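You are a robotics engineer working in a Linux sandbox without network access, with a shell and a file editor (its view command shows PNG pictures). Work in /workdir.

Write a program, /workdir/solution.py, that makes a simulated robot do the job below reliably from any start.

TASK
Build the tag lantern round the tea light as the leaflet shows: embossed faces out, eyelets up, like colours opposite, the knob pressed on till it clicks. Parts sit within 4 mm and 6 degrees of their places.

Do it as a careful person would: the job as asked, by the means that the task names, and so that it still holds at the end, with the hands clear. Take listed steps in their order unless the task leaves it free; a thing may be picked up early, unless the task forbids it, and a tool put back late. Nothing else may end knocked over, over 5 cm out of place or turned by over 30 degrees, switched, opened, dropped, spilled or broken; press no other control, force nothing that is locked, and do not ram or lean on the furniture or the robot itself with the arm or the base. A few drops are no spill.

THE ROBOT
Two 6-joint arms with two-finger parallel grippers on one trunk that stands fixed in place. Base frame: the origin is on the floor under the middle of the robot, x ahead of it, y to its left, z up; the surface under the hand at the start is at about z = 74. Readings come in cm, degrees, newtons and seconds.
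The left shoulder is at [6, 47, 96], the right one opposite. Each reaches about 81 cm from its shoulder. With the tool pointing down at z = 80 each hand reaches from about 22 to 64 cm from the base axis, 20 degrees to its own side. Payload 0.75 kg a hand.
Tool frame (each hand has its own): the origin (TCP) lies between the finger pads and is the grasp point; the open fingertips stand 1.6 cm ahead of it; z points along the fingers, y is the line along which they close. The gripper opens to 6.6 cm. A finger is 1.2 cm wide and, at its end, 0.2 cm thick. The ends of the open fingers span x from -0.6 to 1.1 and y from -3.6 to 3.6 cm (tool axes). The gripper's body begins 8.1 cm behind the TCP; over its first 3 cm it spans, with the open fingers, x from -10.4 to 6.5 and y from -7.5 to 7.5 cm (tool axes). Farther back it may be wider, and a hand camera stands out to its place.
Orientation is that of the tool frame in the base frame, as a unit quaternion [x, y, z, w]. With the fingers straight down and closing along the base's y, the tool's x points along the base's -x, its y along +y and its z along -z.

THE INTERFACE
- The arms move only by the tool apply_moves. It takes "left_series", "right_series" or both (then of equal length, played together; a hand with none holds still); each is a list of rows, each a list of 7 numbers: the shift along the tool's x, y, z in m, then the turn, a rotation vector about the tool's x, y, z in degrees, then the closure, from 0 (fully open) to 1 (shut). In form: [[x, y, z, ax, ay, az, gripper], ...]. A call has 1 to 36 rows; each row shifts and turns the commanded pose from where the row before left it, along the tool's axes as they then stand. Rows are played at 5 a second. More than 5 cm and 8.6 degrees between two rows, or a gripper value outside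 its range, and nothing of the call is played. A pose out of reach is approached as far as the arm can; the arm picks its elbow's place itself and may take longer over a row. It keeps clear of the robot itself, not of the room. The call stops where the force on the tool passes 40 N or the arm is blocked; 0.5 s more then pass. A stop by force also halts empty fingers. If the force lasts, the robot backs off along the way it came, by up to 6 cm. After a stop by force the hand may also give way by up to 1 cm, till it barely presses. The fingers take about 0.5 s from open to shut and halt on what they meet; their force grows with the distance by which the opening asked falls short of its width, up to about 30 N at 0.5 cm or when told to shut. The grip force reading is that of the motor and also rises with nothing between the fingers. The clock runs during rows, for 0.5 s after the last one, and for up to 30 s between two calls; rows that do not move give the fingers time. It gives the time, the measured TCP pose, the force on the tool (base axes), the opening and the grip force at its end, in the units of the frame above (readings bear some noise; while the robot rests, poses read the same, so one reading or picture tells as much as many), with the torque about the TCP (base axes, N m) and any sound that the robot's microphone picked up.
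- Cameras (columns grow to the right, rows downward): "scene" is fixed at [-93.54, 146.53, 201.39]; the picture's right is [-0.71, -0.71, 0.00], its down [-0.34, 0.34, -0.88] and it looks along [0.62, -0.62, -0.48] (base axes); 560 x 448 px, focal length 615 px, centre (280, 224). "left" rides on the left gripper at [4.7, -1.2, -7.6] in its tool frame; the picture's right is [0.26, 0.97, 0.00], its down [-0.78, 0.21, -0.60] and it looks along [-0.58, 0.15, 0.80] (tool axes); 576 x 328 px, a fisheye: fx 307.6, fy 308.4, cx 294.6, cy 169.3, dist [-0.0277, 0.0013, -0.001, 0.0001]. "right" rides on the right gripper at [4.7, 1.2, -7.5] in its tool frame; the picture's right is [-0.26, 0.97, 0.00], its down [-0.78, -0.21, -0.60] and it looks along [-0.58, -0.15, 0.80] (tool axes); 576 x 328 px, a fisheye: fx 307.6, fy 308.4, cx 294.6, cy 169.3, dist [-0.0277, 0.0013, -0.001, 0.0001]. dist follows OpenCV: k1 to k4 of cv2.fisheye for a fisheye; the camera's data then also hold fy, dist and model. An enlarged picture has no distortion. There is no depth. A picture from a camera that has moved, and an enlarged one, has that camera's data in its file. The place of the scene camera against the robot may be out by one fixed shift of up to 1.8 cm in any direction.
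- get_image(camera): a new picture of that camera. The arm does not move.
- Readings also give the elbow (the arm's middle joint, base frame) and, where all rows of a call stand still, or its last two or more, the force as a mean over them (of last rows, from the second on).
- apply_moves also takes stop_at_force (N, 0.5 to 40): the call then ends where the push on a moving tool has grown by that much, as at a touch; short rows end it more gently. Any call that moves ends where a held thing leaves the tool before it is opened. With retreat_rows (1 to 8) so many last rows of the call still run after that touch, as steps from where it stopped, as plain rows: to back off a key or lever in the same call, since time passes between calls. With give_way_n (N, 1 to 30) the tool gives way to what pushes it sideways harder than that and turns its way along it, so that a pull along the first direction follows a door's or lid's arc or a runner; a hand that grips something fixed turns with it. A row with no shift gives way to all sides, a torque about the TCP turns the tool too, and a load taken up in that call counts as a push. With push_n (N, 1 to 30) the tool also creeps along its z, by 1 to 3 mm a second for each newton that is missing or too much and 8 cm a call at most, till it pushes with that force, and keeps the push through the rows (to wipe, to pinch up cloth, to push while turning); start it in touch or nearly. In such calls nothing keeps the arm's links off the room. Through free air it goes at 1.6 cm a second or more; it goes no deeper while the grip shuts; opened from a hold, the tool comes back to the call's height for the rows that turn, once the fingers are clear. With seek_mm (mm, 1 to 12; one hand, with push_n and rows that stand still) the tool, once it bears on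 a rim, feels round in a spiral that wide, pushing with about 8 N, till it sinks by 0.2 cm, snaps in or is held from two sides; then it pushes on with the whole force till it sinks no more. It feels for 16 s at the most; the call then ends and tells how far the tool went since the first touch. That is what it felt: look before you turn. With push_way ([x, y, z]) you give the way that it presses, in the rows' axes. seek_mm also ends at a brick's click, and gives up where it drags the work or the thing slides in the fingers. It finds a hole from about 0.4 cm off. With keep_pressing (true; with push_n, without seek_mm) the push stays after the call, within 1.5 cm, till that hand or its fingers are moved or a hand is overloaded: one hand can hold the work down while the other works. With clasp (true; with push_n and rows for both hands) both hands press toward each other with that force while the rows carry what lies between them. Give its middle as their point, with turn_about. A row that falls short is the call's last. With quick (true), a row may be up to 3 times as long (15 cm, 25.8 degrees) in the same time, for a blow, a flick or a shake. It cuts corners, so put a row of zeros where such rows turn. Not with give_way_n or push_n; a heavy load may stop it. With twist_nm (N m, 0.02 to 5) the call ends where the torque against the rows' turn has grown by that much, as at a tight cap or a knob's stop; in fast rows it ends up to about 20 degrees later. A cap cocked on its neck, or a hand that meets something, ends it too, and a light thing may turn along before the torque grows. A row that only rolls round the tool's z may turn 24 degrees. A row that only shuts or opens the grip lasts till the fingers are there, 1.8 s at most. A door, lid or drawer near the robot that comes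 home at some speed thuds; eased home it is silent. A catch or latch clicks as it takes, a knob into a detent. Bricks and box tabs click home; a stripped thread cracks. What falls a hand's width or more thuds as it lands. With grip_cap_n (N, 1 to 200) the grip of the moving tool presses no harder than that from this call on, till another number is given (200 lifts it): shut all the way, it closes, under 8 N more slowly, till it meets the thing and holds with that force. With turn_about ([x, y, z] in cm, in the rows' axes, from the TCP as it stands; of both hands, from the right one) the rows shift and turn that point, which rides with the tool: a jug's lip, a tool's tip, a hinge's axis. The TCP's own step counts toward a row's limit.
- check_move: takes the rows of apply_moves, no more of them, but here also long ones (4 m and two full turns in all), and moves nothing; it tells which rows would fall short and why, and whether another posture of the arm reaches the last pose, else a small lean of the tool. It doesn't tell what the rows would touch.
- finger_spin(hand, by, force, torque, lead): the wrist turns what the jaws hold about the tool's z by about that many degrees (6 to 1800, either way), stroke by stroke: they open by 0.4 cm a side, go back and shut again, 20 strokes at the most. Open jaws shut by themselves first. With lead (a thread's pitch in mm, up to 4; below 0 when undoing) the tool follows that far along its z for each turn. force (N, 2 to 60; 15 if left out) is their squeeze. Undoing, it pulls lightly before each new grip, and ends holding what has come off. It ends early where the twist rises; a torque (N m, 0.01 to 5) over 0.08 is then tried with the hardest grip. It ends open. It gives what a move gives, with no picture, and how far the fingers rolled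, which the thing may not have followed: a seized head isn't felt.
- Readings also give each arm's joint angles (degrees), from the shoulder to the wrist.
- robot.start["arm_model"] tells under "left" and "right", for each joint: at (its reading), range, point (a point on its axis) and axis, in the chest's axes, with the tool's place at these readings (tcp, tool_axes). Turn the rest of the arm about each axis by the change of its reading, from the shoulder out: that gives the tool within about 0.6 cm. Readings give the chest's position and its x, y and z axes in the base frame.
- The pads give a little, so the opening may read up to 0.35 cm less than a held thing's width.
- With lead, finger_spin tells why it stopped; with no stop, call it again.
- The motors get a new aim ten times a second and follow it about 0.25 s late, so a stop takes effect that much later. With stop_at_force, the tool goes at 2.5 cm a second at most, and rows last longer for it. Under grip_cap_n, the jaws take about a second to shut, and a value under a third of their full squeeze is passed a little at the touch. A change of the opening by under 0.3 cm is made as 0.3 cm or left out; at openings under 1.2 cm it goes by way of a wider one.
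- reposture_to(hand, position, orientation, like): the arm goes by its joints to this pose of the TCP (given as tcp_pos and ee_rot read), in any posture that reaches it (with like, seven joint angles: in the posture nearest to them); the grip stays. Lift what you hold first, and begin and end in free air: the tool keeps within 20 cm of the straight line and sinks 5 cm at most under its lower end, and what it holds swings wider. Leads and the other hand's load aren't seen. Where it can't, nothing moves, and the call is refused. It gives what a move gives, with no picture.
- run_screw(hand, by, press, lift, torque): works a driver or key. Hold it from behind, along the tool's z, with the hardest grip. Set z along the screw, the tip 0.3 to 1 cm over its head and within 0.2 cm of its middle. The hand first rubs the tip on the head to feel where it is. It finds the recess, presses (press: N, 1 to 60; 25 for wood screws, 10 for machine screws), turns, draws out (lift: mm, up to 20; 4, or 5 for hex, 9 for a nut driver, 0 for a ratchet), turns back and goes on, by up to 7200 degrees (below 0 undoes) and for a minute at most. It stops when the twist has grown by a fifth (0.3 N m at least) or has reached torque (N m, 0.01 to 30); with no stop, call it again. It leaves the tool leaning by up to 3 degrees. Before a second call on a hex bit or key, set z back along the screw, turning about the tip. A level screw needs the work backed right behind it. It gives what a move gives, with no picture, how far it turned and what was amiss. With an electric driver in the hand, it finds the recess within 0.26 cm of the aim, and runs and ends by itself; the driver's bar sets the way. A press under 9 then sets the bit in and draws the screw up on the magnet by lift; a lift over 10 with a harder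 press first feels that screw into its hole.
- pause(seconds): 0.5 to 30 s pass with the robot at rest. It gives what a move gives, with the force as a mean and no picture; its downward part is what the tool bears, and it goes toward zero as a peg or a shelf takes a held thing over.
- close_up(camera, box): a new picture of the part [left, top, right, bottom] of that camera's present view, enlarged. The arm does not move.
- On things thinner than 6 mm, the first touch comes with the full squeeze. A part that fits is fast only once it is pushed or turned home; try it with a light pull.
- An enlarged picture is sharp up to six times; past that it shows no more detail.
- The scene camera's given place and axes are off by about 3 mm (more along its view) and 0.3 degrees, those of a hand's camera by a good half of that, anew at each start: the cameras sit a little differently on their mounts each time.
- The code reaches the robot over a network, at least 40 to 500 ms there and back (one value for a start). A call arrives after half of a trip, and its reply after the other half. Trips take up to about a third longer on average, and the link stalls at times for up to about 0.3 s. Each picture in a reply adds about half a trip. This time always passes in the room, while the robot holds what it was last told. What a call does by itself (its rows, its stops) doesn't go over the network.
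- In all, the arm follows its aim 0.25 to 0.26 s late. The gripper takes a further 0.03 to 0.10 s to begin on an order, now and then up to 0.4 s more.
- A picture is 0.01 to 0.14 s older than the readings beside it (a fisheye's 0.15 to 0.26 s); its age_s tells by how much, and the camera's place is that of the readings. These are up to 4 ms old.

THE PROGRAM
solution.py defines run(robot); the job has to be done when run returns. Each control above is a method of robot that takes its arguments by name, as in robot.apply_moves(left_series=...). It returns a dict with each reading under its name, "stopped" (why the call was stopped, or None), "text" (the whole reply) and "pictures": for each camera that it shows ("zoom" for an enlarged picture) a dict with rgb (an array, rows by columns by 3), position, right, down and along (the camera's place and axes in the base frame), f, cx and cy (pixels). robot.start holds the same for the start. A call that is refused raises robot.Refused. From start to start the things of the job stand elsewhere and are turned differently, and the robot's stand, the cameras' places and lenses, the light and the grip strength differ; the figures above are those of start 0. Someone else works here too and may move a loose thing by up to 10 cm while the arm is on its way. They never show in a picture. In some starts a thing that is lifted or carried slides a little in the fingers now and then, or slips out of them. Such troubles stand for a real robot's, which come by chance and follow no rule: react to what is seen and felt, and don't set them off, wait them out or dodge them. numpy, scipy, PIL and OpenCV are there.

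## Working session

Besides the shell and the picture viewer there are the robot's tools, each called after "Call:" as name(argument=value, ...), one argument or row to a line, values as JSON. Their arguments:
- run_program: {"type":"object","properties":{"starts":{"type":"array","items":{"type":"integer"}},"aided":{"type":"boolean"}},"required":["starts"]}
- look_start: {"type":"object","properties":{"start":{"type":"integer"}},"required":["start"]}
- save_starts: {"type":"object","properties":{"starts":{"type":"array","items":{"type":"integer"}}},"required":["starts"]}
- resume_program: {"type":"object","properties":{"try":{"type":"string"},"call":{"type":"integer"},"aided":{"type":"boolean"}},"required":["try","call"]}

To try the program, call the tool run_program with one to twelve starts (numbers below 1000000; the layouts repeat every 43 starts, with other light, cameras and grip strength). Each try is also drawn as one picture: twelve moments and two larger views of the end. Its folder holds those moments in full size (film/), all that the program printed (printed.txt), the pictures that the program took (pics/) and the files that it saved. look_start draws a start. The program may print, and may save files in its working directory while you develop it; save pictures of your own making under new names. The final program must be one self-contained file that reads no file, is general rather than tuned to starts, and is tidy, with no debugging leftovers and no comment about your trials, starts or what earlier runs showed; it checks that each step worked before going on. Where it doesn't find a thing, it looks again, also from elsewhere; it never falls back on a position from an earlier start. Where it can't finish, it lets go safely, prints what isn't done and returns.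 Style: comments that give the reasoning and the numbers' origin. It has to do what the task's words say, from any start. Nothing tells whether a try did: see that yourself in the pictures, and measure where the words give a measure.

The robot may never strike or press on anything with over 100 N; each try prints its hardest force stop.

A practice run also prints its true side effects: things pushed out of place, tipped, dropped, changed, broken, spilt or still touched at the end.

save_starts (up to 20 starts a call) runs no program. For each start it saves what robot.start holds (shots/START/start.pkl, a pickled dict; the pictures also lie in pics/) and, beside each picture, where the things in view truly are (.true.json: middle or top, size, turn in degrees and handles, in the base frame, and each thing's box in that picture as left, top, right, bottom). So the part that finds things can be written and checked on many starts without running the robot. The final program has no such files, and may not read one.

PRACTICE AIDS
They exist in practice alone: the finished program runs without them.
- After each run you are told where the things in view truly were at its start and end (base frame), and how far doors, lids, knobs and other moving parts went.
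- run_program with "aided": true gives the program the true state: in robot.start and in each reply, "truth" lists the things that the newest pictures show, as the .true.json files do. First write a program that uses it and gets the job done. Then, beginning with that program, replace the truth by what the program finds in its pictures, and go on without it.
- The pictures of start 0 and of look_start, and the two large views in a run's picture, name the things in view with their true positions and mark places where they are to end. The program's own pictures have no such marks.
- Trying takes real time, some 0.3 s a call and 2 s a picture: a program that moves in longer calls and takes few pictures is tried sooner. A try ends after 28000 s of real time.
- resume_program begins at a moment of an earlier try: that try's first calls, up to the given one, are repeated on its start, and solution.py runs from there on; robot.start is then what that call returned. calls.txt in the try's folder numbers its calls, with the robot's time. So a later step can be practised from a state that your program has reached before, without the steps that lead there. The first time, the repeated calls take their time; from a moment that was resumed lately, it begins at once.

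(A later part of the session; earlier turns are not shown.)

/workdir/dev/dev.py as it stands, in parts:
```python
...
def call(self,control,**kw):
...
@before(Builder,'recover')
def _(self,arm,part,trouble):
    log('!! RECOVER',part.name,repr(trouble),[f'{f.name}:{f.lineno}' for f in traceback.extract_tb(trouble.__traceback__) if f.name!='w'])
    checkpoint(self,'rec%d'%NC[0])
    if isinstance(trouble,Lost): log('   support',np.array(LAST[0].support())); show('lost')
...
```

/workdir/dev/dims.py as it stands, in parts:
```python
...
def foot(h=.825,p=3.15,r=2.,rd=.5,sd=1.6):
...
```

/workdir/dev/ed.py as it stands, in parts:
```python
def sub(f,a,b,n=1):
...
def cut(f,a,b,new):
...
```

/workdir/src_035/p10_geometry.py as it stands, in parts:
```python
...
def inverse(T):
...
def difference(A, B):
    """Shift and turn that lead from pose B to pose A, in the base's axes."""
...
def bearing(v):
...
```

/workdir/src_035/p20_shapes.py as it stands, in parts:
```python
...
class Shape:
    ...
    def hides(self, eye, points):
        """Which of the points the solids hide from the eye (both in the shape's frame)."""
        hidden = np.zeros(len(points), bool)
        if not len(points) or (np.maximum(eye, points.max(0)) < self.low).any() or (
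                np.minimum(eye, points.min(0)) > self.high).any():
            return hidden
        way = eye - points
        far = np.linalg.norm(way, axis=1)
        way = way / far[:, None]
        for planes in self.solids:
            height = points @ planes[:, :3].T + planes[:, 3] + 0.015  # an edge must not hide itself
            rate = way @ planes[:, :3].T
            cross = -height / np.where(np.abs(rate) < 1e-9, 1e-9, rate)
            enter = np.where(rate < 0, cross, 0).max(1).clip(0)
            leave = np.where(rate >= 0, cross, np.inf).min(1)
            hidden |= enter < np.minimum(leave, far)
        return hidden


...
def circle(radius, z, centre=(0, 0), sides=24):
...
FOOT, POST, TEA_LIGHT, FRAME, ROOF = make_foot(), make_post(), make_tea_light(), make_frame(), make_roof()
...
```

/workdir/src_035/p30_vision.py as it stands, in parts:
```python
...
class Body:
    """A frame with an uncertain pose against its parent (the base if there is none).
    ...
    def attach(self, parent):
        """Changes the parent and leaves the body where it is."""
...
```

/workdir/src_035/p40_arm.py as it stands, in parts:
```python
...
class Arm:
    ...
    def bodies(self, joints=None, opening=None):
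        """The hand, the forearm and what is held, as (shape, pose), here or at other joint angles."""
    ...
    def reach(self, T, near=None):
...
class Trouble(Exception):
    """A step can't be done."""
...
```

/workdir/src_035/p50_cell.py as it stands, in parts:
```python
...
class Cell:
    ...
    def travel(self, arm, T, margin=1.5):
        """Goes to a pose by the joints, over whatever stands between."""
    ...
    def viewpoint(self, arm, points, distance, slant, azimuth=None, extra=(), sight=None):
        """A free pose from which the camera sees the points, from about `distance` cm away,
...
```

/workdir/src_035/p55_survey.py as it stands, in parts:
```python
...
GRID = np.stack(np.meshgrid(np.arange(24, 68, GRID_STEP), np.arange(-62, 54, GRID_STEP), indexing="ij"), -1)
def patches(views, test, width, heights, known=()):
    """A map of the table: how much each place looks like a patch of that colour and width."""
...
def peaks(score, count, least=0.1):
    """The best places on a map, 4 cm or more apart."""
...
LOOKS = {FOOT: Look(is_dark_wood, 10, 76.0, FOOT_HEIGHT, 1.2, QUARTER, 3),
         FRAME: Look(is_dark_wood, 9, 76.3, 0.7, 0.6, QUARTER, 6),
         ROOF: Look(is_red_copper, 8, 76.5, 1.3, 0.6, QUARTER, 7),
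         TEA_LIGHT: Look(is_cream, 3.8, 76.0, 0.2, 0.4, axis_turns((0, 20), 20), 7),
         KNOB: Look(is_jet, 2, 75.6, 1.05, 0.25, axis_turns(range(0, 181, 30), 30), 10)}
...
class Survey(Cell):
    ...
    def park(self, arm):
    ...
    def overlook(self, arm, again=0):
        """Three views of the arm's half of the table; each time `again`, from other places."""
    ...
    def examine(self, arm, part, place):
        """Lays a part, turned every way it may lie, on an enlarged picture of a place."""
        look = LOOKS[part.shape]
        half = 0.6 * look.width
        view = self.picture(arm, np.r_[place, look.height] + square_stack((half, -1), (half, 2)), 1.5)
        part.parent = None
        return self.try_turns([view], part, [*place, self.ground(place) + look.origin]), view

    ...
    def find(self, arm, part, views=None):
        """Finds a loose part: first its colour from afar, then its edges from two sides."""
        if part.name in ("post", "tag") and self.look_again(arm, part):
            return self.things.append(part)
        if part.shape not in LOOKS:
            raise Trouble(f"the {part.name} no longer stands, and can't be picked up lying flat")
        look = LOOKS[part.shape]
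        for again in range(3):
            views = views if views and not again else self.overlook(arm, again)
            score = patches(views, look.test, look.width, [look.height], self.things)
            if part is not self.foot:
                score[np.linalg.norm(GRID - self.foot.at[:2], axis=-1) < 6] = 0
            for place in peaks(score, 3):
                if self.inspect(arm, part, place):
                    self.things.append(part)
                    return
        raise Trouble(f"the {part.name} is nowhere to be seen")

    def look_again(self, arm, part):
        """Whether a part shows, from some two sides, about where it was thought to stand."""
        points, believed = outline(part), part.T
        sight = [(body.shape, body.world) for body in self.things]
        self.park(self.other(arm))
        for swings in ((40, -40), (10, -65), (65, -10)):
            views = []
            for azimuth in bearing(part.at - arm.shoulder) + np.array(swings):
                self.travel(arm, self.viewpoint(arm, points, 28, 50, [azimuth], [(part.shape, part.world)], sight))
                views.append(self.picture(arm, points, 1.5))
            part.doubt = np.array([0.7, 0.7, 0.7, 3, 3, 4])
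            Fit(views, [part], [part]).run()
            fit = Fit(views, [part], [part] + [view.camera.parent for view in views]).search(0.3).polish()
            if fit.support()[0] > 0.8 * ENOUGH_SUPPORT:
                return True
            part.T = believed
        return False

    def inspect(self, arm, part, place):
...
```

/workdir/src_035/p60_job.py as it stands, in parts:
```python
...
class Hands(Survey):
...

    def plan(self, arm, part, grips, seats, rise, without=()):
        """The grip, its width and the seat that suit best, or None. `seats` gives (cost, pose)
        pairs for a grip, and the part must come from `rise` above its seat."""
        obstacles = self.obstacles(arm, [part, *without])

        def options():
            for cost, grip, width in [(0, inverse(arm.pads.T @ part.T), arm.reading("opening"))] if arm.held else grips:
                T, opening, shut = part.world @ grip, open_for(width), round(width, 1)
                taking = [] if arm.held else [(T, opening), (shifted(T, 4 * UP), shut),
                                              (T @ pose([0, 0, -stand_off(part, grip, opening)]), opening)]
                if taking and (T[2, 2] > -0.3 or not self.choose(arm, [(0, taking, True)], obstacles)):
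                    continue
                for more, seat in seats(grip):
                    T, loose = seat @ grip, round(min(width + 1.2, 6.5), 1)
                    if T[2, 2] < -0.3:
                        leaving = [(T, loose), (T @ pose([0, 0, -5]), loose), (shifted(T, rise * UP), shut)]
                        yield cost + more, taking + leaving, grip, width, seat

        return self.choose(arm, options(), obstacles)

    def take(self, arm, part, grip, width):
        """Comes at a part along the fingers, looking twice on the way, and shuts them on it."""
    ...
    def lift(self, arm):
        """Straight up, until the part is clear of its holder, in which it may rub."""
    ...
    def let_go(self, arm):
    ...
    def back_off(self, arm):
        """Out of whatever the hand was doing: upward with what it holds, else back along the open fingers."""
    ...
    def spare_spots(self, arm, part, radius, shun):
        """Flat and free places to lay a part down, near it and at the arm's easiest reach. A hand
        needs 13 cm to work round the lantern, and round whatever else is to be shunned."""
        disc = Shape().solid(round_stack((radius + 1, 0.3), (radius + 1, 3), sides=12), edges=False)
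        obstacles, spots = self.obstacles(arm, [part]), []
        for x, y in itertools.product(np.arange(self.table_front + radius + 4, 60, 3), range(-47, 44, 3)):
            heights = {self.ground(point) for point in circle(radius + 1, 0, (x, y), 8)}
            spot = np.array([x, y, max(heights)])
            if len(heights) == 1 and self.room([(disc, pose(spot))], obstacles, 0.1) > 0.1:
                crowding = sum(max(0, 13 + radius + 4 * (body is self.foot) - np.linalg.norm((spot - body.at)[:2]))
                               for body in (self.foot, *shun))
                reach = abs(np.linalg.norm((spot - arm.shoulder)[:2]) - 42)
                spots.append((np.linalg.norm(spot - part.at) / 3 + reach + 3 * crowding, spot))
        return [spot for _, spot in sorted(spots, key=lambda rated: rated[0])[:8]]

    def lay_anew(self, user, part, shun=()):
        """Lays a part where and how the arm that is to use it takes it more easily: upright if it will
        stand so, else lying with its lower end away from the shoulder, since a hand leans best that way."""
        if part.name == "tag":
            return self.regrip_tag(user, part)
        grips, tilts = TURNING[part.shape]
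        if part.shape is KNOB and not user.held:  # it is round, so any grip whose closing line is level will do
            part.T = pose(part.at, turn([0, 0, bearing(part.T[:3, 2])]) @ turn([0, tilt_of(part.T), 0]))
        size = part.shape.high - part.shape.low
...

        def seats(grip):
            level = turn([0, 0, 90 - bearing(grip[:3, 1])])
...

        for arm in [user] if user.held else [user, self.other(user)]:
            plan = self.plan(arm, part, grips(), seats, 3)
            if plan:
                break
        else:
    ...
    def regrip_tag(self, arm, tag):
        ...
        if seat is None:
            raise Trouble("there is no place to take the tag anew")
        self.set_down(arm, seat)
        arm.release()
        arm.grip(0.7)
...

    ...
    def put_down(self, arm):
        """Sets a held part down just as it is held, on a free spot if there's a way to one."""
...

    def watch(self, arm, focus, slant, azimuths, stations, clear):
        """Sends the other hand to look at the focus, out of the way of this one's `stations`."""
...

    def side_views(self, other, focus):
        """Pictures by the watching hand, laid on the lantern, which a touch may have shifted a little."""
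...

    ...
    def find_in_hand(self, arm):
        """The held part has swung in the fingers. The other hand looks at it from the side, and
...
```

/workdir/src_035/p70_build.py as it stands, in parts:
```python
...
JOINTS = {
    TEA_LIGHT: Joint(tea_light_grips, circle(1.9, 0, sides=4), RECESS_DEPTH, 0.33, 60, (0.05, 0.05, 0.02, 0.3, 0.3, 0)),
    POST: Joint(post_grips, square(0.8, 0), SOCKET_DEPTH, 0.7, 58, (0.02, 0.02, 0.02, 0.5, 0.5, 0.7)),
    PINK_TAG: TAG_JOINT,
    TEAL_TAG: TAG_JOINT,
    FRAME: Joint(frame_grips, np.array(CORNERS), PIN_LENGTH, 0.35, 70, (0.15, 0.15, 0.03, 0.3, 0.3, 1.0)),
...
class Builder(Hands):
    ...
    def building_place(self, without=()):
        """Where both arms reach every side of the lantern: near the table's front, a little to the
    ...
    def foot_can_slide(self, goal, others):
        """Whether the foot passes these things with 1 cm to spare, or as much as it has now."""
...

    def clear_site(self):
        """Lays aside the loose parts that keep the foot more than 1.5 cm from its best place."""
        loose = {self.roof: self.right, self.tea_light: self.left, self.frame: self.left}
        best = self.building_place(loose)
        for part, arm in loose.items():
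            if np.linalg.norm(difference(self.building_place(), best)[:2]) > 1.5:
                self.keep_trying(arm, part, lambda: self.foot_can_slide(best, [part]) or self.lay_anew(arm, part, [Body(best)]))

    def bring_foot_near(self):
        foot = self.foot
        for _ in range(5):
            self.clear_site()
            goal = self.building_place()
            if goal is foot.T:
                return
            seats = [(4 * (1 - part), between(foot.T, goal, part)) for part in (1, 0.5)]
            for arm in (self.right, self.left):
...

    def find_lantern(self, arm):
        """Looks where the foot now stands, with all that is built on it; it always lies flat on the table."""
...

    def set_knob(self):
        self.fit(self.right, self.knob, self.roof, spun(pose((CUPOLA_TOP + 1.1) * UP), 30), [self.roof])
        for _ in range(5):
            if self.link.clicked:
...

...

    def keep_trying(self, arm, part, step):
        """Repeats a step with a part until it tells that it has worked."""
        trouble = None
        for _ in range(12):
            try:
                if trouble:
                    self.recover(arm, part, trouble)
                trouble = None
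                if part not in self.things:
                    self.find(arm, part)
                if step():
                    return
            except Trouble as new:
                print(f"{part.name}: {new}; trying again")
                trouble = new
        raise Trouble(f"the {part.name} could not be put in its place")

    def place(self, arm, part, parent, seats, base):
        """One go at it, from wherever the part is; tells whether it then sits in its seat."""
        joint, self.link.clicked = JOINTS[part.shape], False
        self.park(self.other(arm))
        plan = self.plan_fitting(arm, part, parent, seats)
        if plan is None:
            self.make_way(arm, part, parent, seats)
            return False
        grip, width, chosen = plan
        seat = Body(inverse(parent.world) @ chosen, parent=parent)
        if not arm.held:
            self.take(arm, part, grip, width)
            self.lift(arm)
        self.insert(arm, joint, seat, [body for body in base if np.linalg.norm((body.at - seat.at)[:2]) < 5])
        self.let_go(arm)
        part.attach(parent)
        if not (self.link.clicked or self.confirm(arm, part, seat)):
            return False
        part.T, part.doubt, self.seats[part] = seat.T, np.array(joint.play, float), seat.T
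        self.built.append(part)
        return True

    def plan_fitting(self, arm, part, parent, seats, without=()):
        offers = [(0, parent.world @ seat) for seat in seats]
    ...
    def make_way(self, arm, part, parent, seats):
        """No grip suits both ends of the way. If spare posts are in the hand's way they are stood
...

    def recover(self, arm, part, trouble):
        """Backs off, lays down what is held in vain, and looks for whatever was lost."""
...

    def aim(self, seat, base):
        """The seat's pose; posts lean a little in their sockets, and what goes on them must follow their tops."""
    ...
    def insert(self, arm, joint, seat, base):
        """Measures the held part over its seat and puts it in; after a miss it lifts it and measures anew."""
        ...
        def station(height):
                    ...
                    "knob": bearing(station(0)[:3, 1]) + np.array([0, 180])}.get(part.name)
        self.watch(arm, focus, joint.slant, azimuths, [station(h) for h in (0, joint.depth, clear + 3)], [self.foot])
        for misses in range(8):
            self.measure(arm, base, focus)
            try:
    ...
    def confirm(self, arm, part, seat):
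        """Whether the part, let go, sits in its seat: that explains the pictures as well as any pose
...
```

View /tmp/a.png

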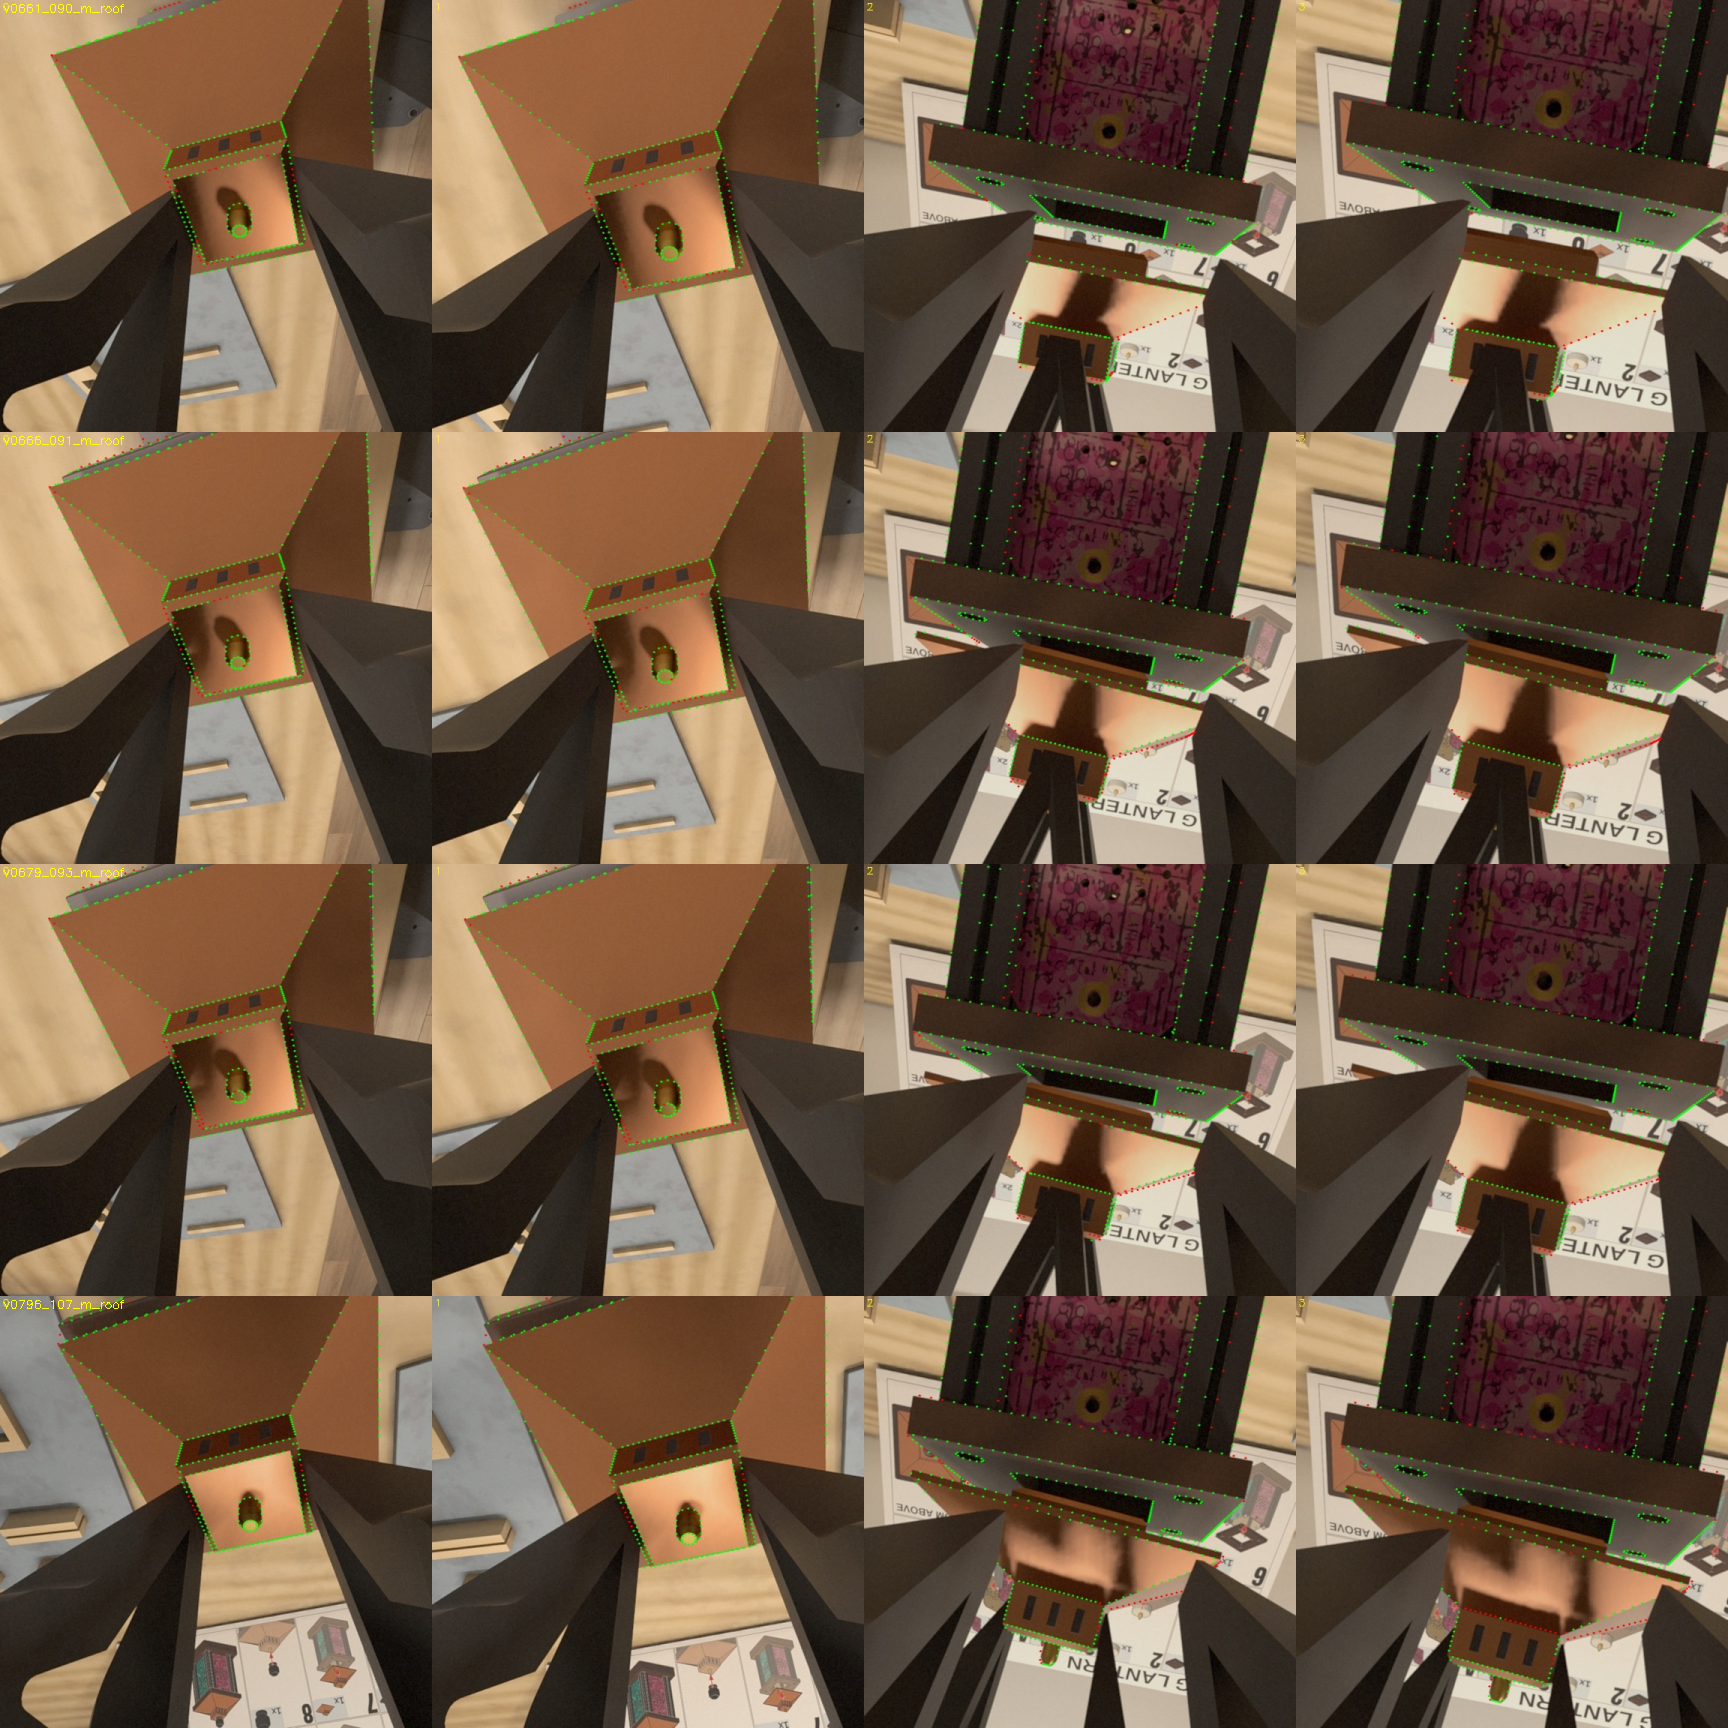

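```bash
cd /workdir; sed -n 28,46p runs/036_start69/log.txt | cut -c1-230; awk '$1>=73 && $1<=92' runs/036_start69/moves.txt | cut -c1-190;  awk '$1>330 && $1<440' runs/036_start29/log.txt | grep -v "  side 0" | cut -c1-290
```

```text
  73   80s place True [37.63 -7.  ] 100 False
  73   80s place False [37.63 -7.  ] 100 False
  73   80s place False [37.63 -7.  ] 100 False
  73   80s place False [37.63 -7.  ] 100 False
  73   80s place False [37.63 -7.  ] 100 False
  73   81s plan right foot pick lean 30 toward 62 x [-0.41 -0.76 -0.5 ] seat lean 30 toward 100 x [ 0.15 -0.85 -0.5 ] [37.63 -7.   76.2 ] tilt 0 q [ 40.  60.  51.  19.  42. -29.] [ 43.  34. 104.  51.  34. -93.]
  82   89s foot [  0.96 216.  ] foot at [50.04  1.76 75.1 ] yaw 62 tilt 0.0 | err [ 0.14 -0.14 -0.  ] yaw 0 true tilt 0
  82   89s place True [37.63 -7.  ] 100 False
  82   89s place False [37.63 -7.  ] 100 False
  82   89s place False [37.63 -7.  ] 100 False
  82   89s place False [37.63 -7.  ] 100 False
  82   89s place False [37.63 -7.  ] 100 False
  82   89s plan right foot pick lean 30 toward 62 x [-0.4  -0.77 -0.5 ] seat lean 30 toward 100 x [ 0.15 -0.85 -0.5 ] [37.63 -7.   76.2 ] tilt 0 q [ 41.  59.  53.  19.  41. -28.] [ 38.  42.  88.  43.  43. -88.]
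  89   93s   at grip [  0.97 384.  ] foot at [50.07  1.75 75.1 ] yaw 62 tilt 0.0 | err [ 0.17 -0.15  0.  ] yaw 0 true tilt 0
  90   93s   settled [-0.13 -0.17 -0.48] mm
  91   94s took [  0.97 386.  ] open 2.92 F [-0.2, -1.1, 3.6] foot at [50.08  1.78 75.08] yaw 62 tilt 0.2 | err [ 0.18 -0.22 -0.02] yaw 0 true tilt 0
  92   95s   touchy line miss [-0.03 -0.13 -0.05 -0.07 -0.21 -0.23] F [5.4, 5.4, -3.8] 
  97  100s foot [  0.96 260.  ] foot at [37.47 -7.1  75.1 ] yaw 100 tilt 0.0 | err [ 0.17 -0.1   0.  ] yaw -0 true tilt 0
  97  101s place True [37.47 -7.1 ] 100 True
74 apply_moves left 3 {} t 194.1 [31.88, 40.09, 104.89] q [15.3, -16.9, 0.0, 109.9, -0.5, 87.5, -5.7] F [-4.4, 1.2, -2.9] op 6.6  []
75 apply_moves right 2 {} t 195.7 [26.25, -23.95, 86.8] q [46.8, -4.5, 0.0, 137.0, 5.4, 33.2, 37.4] F [2.8, 2.5, -2.0] op 4.9  []
76 apply_moves right 28 {} t 202.3 [52.52, -3.9, 82.75] q [38.8, 48.7, 0.0, 63.4, 19.2, 42.0, -30.2] F [-8.2, -5.1, 2.4] op 4.9  []
78 apply_moves right 2 {} t 204.3 [52.56, -3.89, 82.78] q [38.7, 48.7, 0.0, 63.3, 19.5, 42.0, -30.6] F [-5.6, -4.0, 1.1] op 6.39  []
79 apply_moves right 8 {} t 207.0 [51.14, -9.79, 89.98] q [37.1, 41.8, 0.0, 57.9, 7.7, 67.6, -17.5] F [0.3, -1.5, -3.5] op 6.39  []
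83 apply_moves left 3 {} t 211.1 [31.73, 40.03, 104.83] q [15.3, -17.1, 0.0, 110.2, -0.2, 87.5, -5.9] F [2.5, -1.8, 0.4] op 6.6  []
84 apply_moves right 2 {} t 212.4 [51.25, -9.73, 90.23] q [37.1, 41.7, 0.0, 57.7, 7.8, 67.4, -17.5] F [5.9, 4.8, -2.2] op 4.9  []
85 apply_moves right 8 {} t 214.9 [51.84, -3.39, 83.39] q [39.7, 47.4, 0.0, 64.8, 18.9, 41.1, -29.6] F [-0.5, 0.6, 3.2] op 4.9  []
87 apply_moves right 4 {} t 217.2 [52.61, -1.94, 80.18] q [40.3, 53.7, 0.0, 59.0, 18.8, 40.4, -29.2] F [-7.7, -6.5, 2.7] op 4.9  []
89 apply_moves right 3 {} t 219.3 [53.31, -0.69, 77.99] q [40.8, 59.2, 0.0, 52.4, 18.1, 41.1, -28.1] F [-7.9, -7.6, 1.2] op 4.9  []
90 apply_moves right 2 {} t 220.6 [53.22, -0.72, 77.83] q [40.8, 59.4, 0.0, 52.3, 18.3, 41.4, -28.1] F [-5.6, -4.0, 2.6] op 4.9  []
91 apply_moves right 2 {} t 222.1 [53.24, -0.67, 77.86] q [40.8, 59.6, 0.0, 51.9, 18.3, 41.7, -28.1] F [-0.2, -1.1, 3.6] op 2.92  []
92 apply_moves right 15 {} t 226.0 [41.54, -7.17, 78.02] q [38.3, 41.9, 0.0, 88.3, 43.6, 41.8, -88.0] F [5.4, 5.4, -3.8] op 2.92  []
 334  317s   lined up [[-0.2, 0.1], [-0.3, 0.1]] rel [-0.07 -0.04  0.42] [-0.3  0.3  0.1]
 335  317s   dipped rel [ 0.    0.19 -0.36] [ 0.4 -0.2  0.2] F [-3.6, -4.4, -0.6]
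 336  318s   dipped rel [-0.08  0.19 -0.49] [ 0.6 -0.1  0.2] F [-1.2, -2.3, 0.9]
 340  324s   measure rel [-0.07  0.13 -0.47] [ 0.5 -0.1 -0.1] grooves [[0.07, 3.07], [0.08, -3.35]] own/side 0.93/232 0.97/127 sup [0.9, 0.9, 0.95, 0.97, 0.93, 0.95] pads [ 0.1   0.03 -0.06] [0.1 0.2 0.1] tops [[0.01, -0.14], [-0.02, -0.01]]
 341  325s   touchy line miss [ 0.15  0.06  0.59  0.17 -0.44 -0.23] F [0.6, 2.3, 1.3] 
 342  327s   touchy line miss [ 0.1   0.13  0.69  0.96 -0.55 -0.1 ] F [1.9, 1.7, 2.4] 
 346  333s   measure rel [ 0.   -0.06 -6.35] [-0.5  0.1 -1.4] grooves [[-0.07, 3.23], [0.08, -3.19]] own/side 0.92/112 0.86/81 sup [0.93, 0.93, 0.9, 0.89, 0.85, 0.9] pads [ 0.12  0.01 -0.14] [-0.4  0.5  0.3] tops [[0.22, 0.02], [0.09, 0.15]]
 347  336s   touchy line miss [ 0.18  0.11  0.67  0.48 -0.41 -0.17] F [1.5, 0.3, 3.2] 
 348  339s   touchy line miss [-0.02 -0.2   0.18 -0.02 -0.05 -0.04] F [-0.5, 0.4, -4.3] 
 352  344s   measure rel [-0.03  0.1   1.6 ] [-0.3  1.2 -0.1] grooves [[0.08, 3.05], [0.1, -3.22]] own/side 0.95/241 0.99/108 sup [0.92, 0.85, 0.95, 0.98, 0.88, 0.97] pads [ 0.09  0.02 -0.05] [0.  0.5 0.1] tops [[0.02, 0.07], [0.02, 0.04]]
 354  345s   touchy line miss [ 0.07  0.03  0.45  0.43 -0.27 -0.11] F [-0.5, 0.7, 2.2] 
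 358  349s   measure rel [-0.13 -0.07  0.19] [-0.4  0.3 -0.1] grooves [[0.13, 3.21], [0.14, -3.05]] own/side 0.94/250 0.96/130 sup [0.9, 0.9, 0.94, 0.97, 0.88, 0.95] pads [0.1  0.02 0.45] [0.1 0.4 0.1] tops [[0.02, 0.07], [0.01, 0.03]]
 365  352s   lined up [[0.1, 0.8], [0.1, 0.8]] rel [-0.03  0.04  0.33] [-0.2  0.2 -0. ]
 366  354s   dipped rel [-0.05  0.17 -0.32] [ 0.4 -0.2  0. ] F [-2.0, -1.4, 0.5]
 367  355s   dipped rel [ 0.03  0.21 -0.76] [ 0.8 -0.6  0.1] F [-3.2, -3.9, -1.1]
 371  363s   measure rel [-0.02  0.12 -0.71] [ 0.7 -0.5  0.1] grooves [[0.02, 3.07], [0.01, -3.32]] own/side 0.96/232 0.98/128 sup [0.91, 0.92, 0.95, 0.98, 0.92, 0.97] pads [0.11 0.02 0.45] [0.1 0.4 0.2] tops [[0.02, -0.07], [0.02, 0.04]]
 372  365s   touchy line miss [-0.    0.05  0.17  0.28  0.04  0.22] F [3.8, 6.9, 0.6] 
 373  366s   touchy line miss [ 0.17  0.16  0.41  0.53 -0.38 -0.02] F [0.6, 0.5, 2.7] 
 377  373s   measure rel [ 0.09  0.01 -6.63] [-0.1 -0.1 -0.5] grooves [[-0.08, 3.19], [-0.02, -3.21]] own/side 0.97/116 0.88/84 sup [0.94, 0.92, 0.95, 0.98, 0.89, 0.93] pads [0.1  0.   0.51] [-0.4  0.6  0.4] tops [[0.28, 0.1], [0.25, 0.21]]
 378  376s   touchy line miss [ 0.13  0.05  0.25  0.2  -0.27  0.04] F [-1.2, -1.2, 2.7] 
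 384  381s confirm False [-0.11 -0.48  0.11] [ 1.  -0.7  0.6] [  0.76 248.  ] tag at [32.92 -5.67 81.71] yaw -168 tilt 1.2 | err [0.52 0.83 0.11] yaw 2 true tilt 90
 385  383s plan right tag pick lean 1 toward -114 x [ 0.2  -0.98  0.02] seat lean 0 toward 63 x [ 0.19 -0.98 -0.  ] [32.85 -6.26 76.2 ] tilt 0 q [ 57.  34.  77.   2.  71. -44.] [ 56.  32.  80.   2.  69. -44.]
 391  387s   at grip [ 0.95 98.  ] tag at [32.87 -6.3  81.69] yaw -169 tilt 1.3 | err [0.47 0.2  0.09] yaw 1 true tilt 90
 392  387s   settled [ 0.61 -0.08  0.88] mm
 393  387s took [ 0.31 98.  ] open 0.07 F [-3.9, -7.2, -0.6] tag at [32.88 -6.28 81.79] yaw -169 tilt 1.2 | err [0.48 0.22 0.19] yaw 1 true tilt 90
 394  389s   touchy line miss [ 0.02 -0.08 -0.33 -0.46  0.31 -0.12] F [-0.1, -0.7, -1.7] 
 404  405s   measure rel [-0.45 -0.36  1.99] [1.3 0.2 0.8] grooves [[0.51, 3.44], [0.42, -2.87]] own/side 0.93/236 0.93/174 sup [0.94, 0.9, 0.92, 0.96, 0.95, 0.93] pads [-0.08  0.02 -0.  ] [0.  0.9 0.1] tops [[-0.01, 0.0], [0.0, 0.02]]
 406  406s   touchy line miss [ 0.09 -0.13  0.    0.19 -0.12 -0.08] F [0.8, 1.2, 1.7] 
 410  412s   measure rel [-0.08  0.07  0.28] [-0.2  0.  -0.2] grooves [[0.06, 3.1], [0.09, -3.23]] own/side 0.93/238 0.90/196 sup [0.93, 0.78, 0.94, 0.96, 0.95, 0.91] pads [-0.08  0.02  0.01] [0.  0.9 0. ] tops [[-0.0, -0.01], [-0.01, 0.02]]
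 423  419s   lined up [[-0.2, -0.9], [-0.3, -0.9]] rel [-0.08 -0.15  0.44] [-0.2  0.5  0.1]
 424  419s   dipped rel [-0.02 -0.05 -0.53] [ 0.6 -0.2  0.1] F [0.1, -0.6, 1.4]
 428  424s   measure rel [-0.01 -0.04 -0.53] [ 0.5 -0.2  0.1] grooves [[0.01, 3.2], [-0.0, -3.12]] own/side 0.94/222 0.91/188 sup [0.91, 0.77, 0.91, 0.97, 0.95, 0.93] pads [-0.08  0.02  0.03] [0.1 0.9 0. ] tops [[-0.01, -0.0], [-0.02, 0.02]]
 429  425s   touchy line miss [ 0.15 -0.01  0.06  0.29  0.01 -0.08] F [2.9, 4.8, 0.8] 
 430  427s   touchy line miss [ 0.14 -0.01  0.1   0.22 -0.43  0.3 ] F [1.2, 1.7, 2.3] 
 434  433s   measure rel [ 0.08  0.   -6.85] [-0.1  0.1  0.3] grooves [[-0.05, 3.12], [-0.09, -3.14]] own/side 0.93/104 0.78/111 sup [0.95, 0.9, 0.95, 0.95, 0.91, 0.85] pads [-0.09  0.02  0.03] [-0.4  0.9 -0.1] tops [[0.23, 0.03], [0.23, -0.01]]
 435  435s   touchy line miss [ 0.07 -0.03  0.12  0.18 -0.34  0.02] F [0.6, 0.6, 2.9] 
```

```bash
cd /workdir/dev; python - <<'E'
from ed import *
sub('p20_shapes.py',"""        for planes in self.solids:
            height = points""","""        for planes in self.solids:
            if (planes[:, :3] @ eye + planes[:, 3]).max() < 0:
                continue  # the camera's own housing
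            height = points""")
# spots: flat only under the middle
sub('p60_job.py','''        """Flat and free places to lay a part down, near it and at the arm's easiest reach. A hand
        needs 13 cm to work round the lantern, and round whatever else is to be shunned."""''','''        """Free places to lay a part down, flat for 4 cm round, near it and at the arm's easiest reach.
        A hand needs 13 cm to work round the lantern, and round whatever else is to be shunned."""''')
sub('p60_job.py',"circle(radius + 1, 0, (x, y), 8)","circle(min(radius + 1, 4), 0, (x, y), 8)")
sub('p70_build.py',"""            if np.linalg.norm(difference(self.building_place(), best)[:2]) > 1.5:
                self.keep_trying(arm, part, lambda: self.foot_can_slide(best, [part]) or self.lay_anew(arm, part, [Body(best)]))
""","""            if np.linalg.norm(difference(self.building_place(), best)[:2]) > 1.5 and not self.foot_can_slide(best, [part]):
                if self.knob not in self.things:  # nothing may be laid on it
                    with contextlib.suppress(Trouble):
                        self.find(self.right, self.knob)
                self.keep_trying(arm, part, lambda: self.foot_can_slide(best, [part]) or self.lay_anew(arm, part, [Body(best)]))
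""")
sub('p70_build.py',"""    def set_knob(self):
""","""    def set_knob(self):
        self.forget(self.knob)  # with the tags gone, it shows better which end has the hole
""")
sub('p55_survey.py','''    def look_again(self, arm, part):''','''    def forget(self, part):
        self.things = [body for body in self.things if body is not part]
        part.attach(None)

    def look_again(self, arm, part):''')
cut('p70_build.py','    def keep_trying(self','    def plan_fitting(','''    def keep_trying(self, arm, part, step):
        """Repeats a step with a part, which lies on this arm's side, until it tells that it has worked."""
        trouble = None
        for _ in range(12):
            try:
                if trouble:
                    self.recover(part, trouble)
                trouble = None
                if part not in self.things:
                    self.find(arm, part)
                if step():
                    return
            except Trouble as new:
                print(f"{part.name}: {new}; trying again")
                trouble = new
        raise Trouble(f"the {part.name} could not be put in its place")

    def place(self, usual, part, parent, seats, base):
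        """One go at it, from wherever the part is, and by the other arm if the usual one can't;
        tells whether the part then sits in its seat."""
        joint, self.link.clicked = JOINTS[part.shape], False
        arms = [self.worker] if self.worker.held else [usual, self.other(usual)]
        for arm in arms:
            plan = self.plan_fitting(arm, part, parent, seats)
            if plan:
                break
        else:
            self.make_way(arms[0], part, parent, seats)
            return False
        grip, width, chosen = plan
        seat = Body(inverse(parent.world) @ chosen, parent=parent)
        self.park(self.other(arm))
        if not arm.held:
            self.take(arm, part, grip, width)
            self.lift(arm)
        self.insert(arm, joint, seat, [body for body in base if np.linalg.norm((body.at - seat.at)[:2]) < 5])
        self.let_go(arm)
        part.attach(parent)
        if not (self.link.clicked or self.confirm(arm, part, seat)):
            return False
        part.T, part.doubt, self.seats[part] = seat.T, np.array(joint.play, float), seat.T
        self.built.append(part)
        return True

''')
cut('p70_build.py','    def recover(self','    def aim(self','''    def recover(self, part, trouble):
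        """Backs off, lays down what is held in vain, and looks for whatever was lost."""
        lost, arm = trouble.part if isinstance(trouble, Lost) else None, self.worker
        if isinstance(trouble, Slipped):
            self.link.call("pause", seconds=3)  # it may still roll
        self.back_off(arm)
        if arm.held is not part:
            self.put_down(arm)
        if lost is self.foot:
            self.park(arm)
            self.find_lantern(self.other(arm))
        elif lost and lost is arm.held:
            self.find_in_hand(arm)
        elif lost in self.things:
            self.forget(lost)
            self.find(arm, lost)

''')
sub('p70_build.py',"""        self.watch(arm, focus, joint.slant, azimuths, [station(h) for h in (0, joint.depth, clear + 3)], [self.foot])
        for misses in range(8):
""","""        stations = [station(height) for height in (0, joint.depth, clear + 3)]
        self.watch(arm, focus, joint.slant, azimuths, stations)
        for misses in range(8):
            if azimuths is None and misses in (2, 4, 6):  # a view measures poorly along its own line, so try another
                with contextlib.suppress(Trouble):
                    last = bearing(seat.at - self.other(arm).camera.at)
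                    self.watch(arm, focus, joint.slant, [last - 35, last + 35], stations)
""")
cut('p60_job.py','    def watch(self','    def side_views','''    def watch(self, arm, focus, slant, azimuths, stations):
        """Sends the other hand to look at the focus, out of the way of this one's `stations`.
        From 20 cm, some 8 cm show between its fingers; for a wider focus it keeps farther off."""
        other = self.other(arm)
        extra = [body for T in stations for body in arm.bodies(arm.reach(T))]
        sight = [(body.shape, body.world) for body in self.things if body is not self.foot] + arm.bodies()[:2]
        distance = 24 if arm.held.shape is ROOF else 20
        self.travel(other, self.viewpoint(other, focus, distance, slant, azimuths, extra, sight))

''')
sub('p60_job.py',"for a wider focus it keeps farther off","the roof is wider")
sub('/workdir/dev/dev.py',"def _(self,arm,part,trouble):","def _(self,part,trouble):")
E
grep -n "lay_anew\|self.worker\|\.held" ../src/p70_build.py | head -40; python -c "import dev" && rm -f log.txt moves.txt
```

```text
55:        for arm in sorted((self.right, self.left), key=lambda arm: arm.held is None):
93:                self.keep_trying(arm, part, lambda: self.foot_can_slide(best, [part]) or self.lay_anew(arm, part, [Body(best)]))
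243:        arms = [self.worker] if self.worker.held else [usual, self.other(usual)]
254:        if not arm.held:
274:        for count in range(1, 0 if arm.held else 4):
277:                    return self.lay_anew(self.left, posts[0], [part] + [post for post in spare if post is not posts[0]])
278:        self.lay_anew(arm, part)
282:        lost, arm = trouble.part if isinstance(trouble, Lost) else None, self.worker
286:        if arm.held is not part:
291:        elif lost and lost is arm.held:
309:        part = arm.held
342:        if arm.held.shape in FUNNELS:
344:        return (self.slide_in if arm.held.name == "tag" else self.lower_on)(arm, joint, seat, base, focus)
349:        part, more = arm.held, 0.07 * min(misses, 3)
367:        arm.line(arm.carrying(shifted(rim(), max(0.4, self.height(arm.held, seat) - joint.depth - 0.5) * UP)))
371:        self.dip(arm, self.height(arm.held, seat) - joint.depth + depth)
372:        short = self.height(arm.held, seat) - joint.depth + depth
375:        return joint.depth - self.height(arm.held, seat) > depth / 2
382:        tag = arm.held
401:        part = arm.held
```

```bash
cd /workdir/dev; python - <<'E'
from ed import *
sub('p60_job.py','''    def plan(self, arm, part, grips''','''    def free_arms(self, usual):
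        """The arms that may go on with a part: the one that holds it, or else both, the usual one first."""
        return [self.worker] if self.worker.held else [usual, self.other(usual)]

    def plan(self, arm, part, grips''')
sub('p60_job.py',"for arm in [user] if user.held else [user, self.other(user)]:","for arm in self.free_arms(user):")
sub('p60_job.py',"if part.shape is KNOB and not user.held:","if part.shape is KNOB and not self.worker.held:")
sub('p60_job.py',"""            raise Trouble("there is no place to take the tag anew")
""","""            raise Trouble("there is no place to take the tag anew")
        self.park(self.other(arm))
""")
sub('p70_build.py',"arms = [self.worker] if self.worker.held else [usual, self.other(usual)]","arms = self.free_arms(usual)")
cut('p70_build.py','    def clear_site(self','    def bring_foot_near','''    def clear_site(self):
        """Lays aside the loose parts that keep the foot more than 1.5 cm from its best place."""
        loose = {self.roof: self.right, self.tea_light: self.left, self.frame: self.left}
        best = self.building_place(loose)

        def is_aside(part):
            return not self.worker.held and self.foot_can_slide(best, [part])

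        for part, arm in loose.items():
            if np.linalg.norm(difference(self.building_place(), best)[:2]) > 1.5 and not is_aside(part):
                if self.knob not in self.things:  # nothing may be laid on it
                    with contextlib.suppress(Trouble):
                        self.find(self.right, self.knob)
                self.keep_trying(arm, part, lambda: is_aside(part) or self.lay_anew(arm, part, [Body(best)]))

''')
cut('p55_survey.py','''        look = LOOKS[part.shape]
        for again in range(3):
            views = views if''','    def forget(','''        look, other = LOOKS[part.shape], self.other(arm)
        for arm, again in ((arm, 0), (arm, 1), (other, 0), (arm, 2), (other, 1)):
            score = patches(views or self.overlook(arm, again), look.test, look.width, [look.height], self.things)
            views = None
            if part is not self.foot:
                score[np.linalg.norm(GRID - self.foot.at[:2], axis=-1) < 6] = 0
            for place in peaks(score, 3):
                with contextlib.suppress(Trouble):  # a place may be out of this arm's sight
                    if self.inspect(arm, part, place):
                        return self.things.append(part)
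        raise Trouble(f"the {part.name} is nowhere to be seen")

''')
sub('p55_survey.py',"""            if part is not self.foot:
                score[np.linalg.norm(GRID - self.foot.at[:2], axis=-1) < 6] = 0
""","""            score[np.linalg.norm(GRID - self.foot.at[:2], axis=-1) < 6] = 0
""")
E
python -c "import dev" && rm -f log.txt moves.txt; grep -n "self.find(" ../src/*.py
```

```text
../src/p55_survey.py:88:        self.find(self.left, self.frame, left)
../src/p55_survey.py:89:        self.find(self.left, self.tea_light, left)
../src/p55_survey.py:90:        self.find(self.right, self.roof, right)
../src/p70_build.py:96:                        self.find(self.right, self.knob)
../src/p70_build.py:235:                    self.find(arm, part)
../src/p70_build.py:299:            self.find(arm, lost)
```

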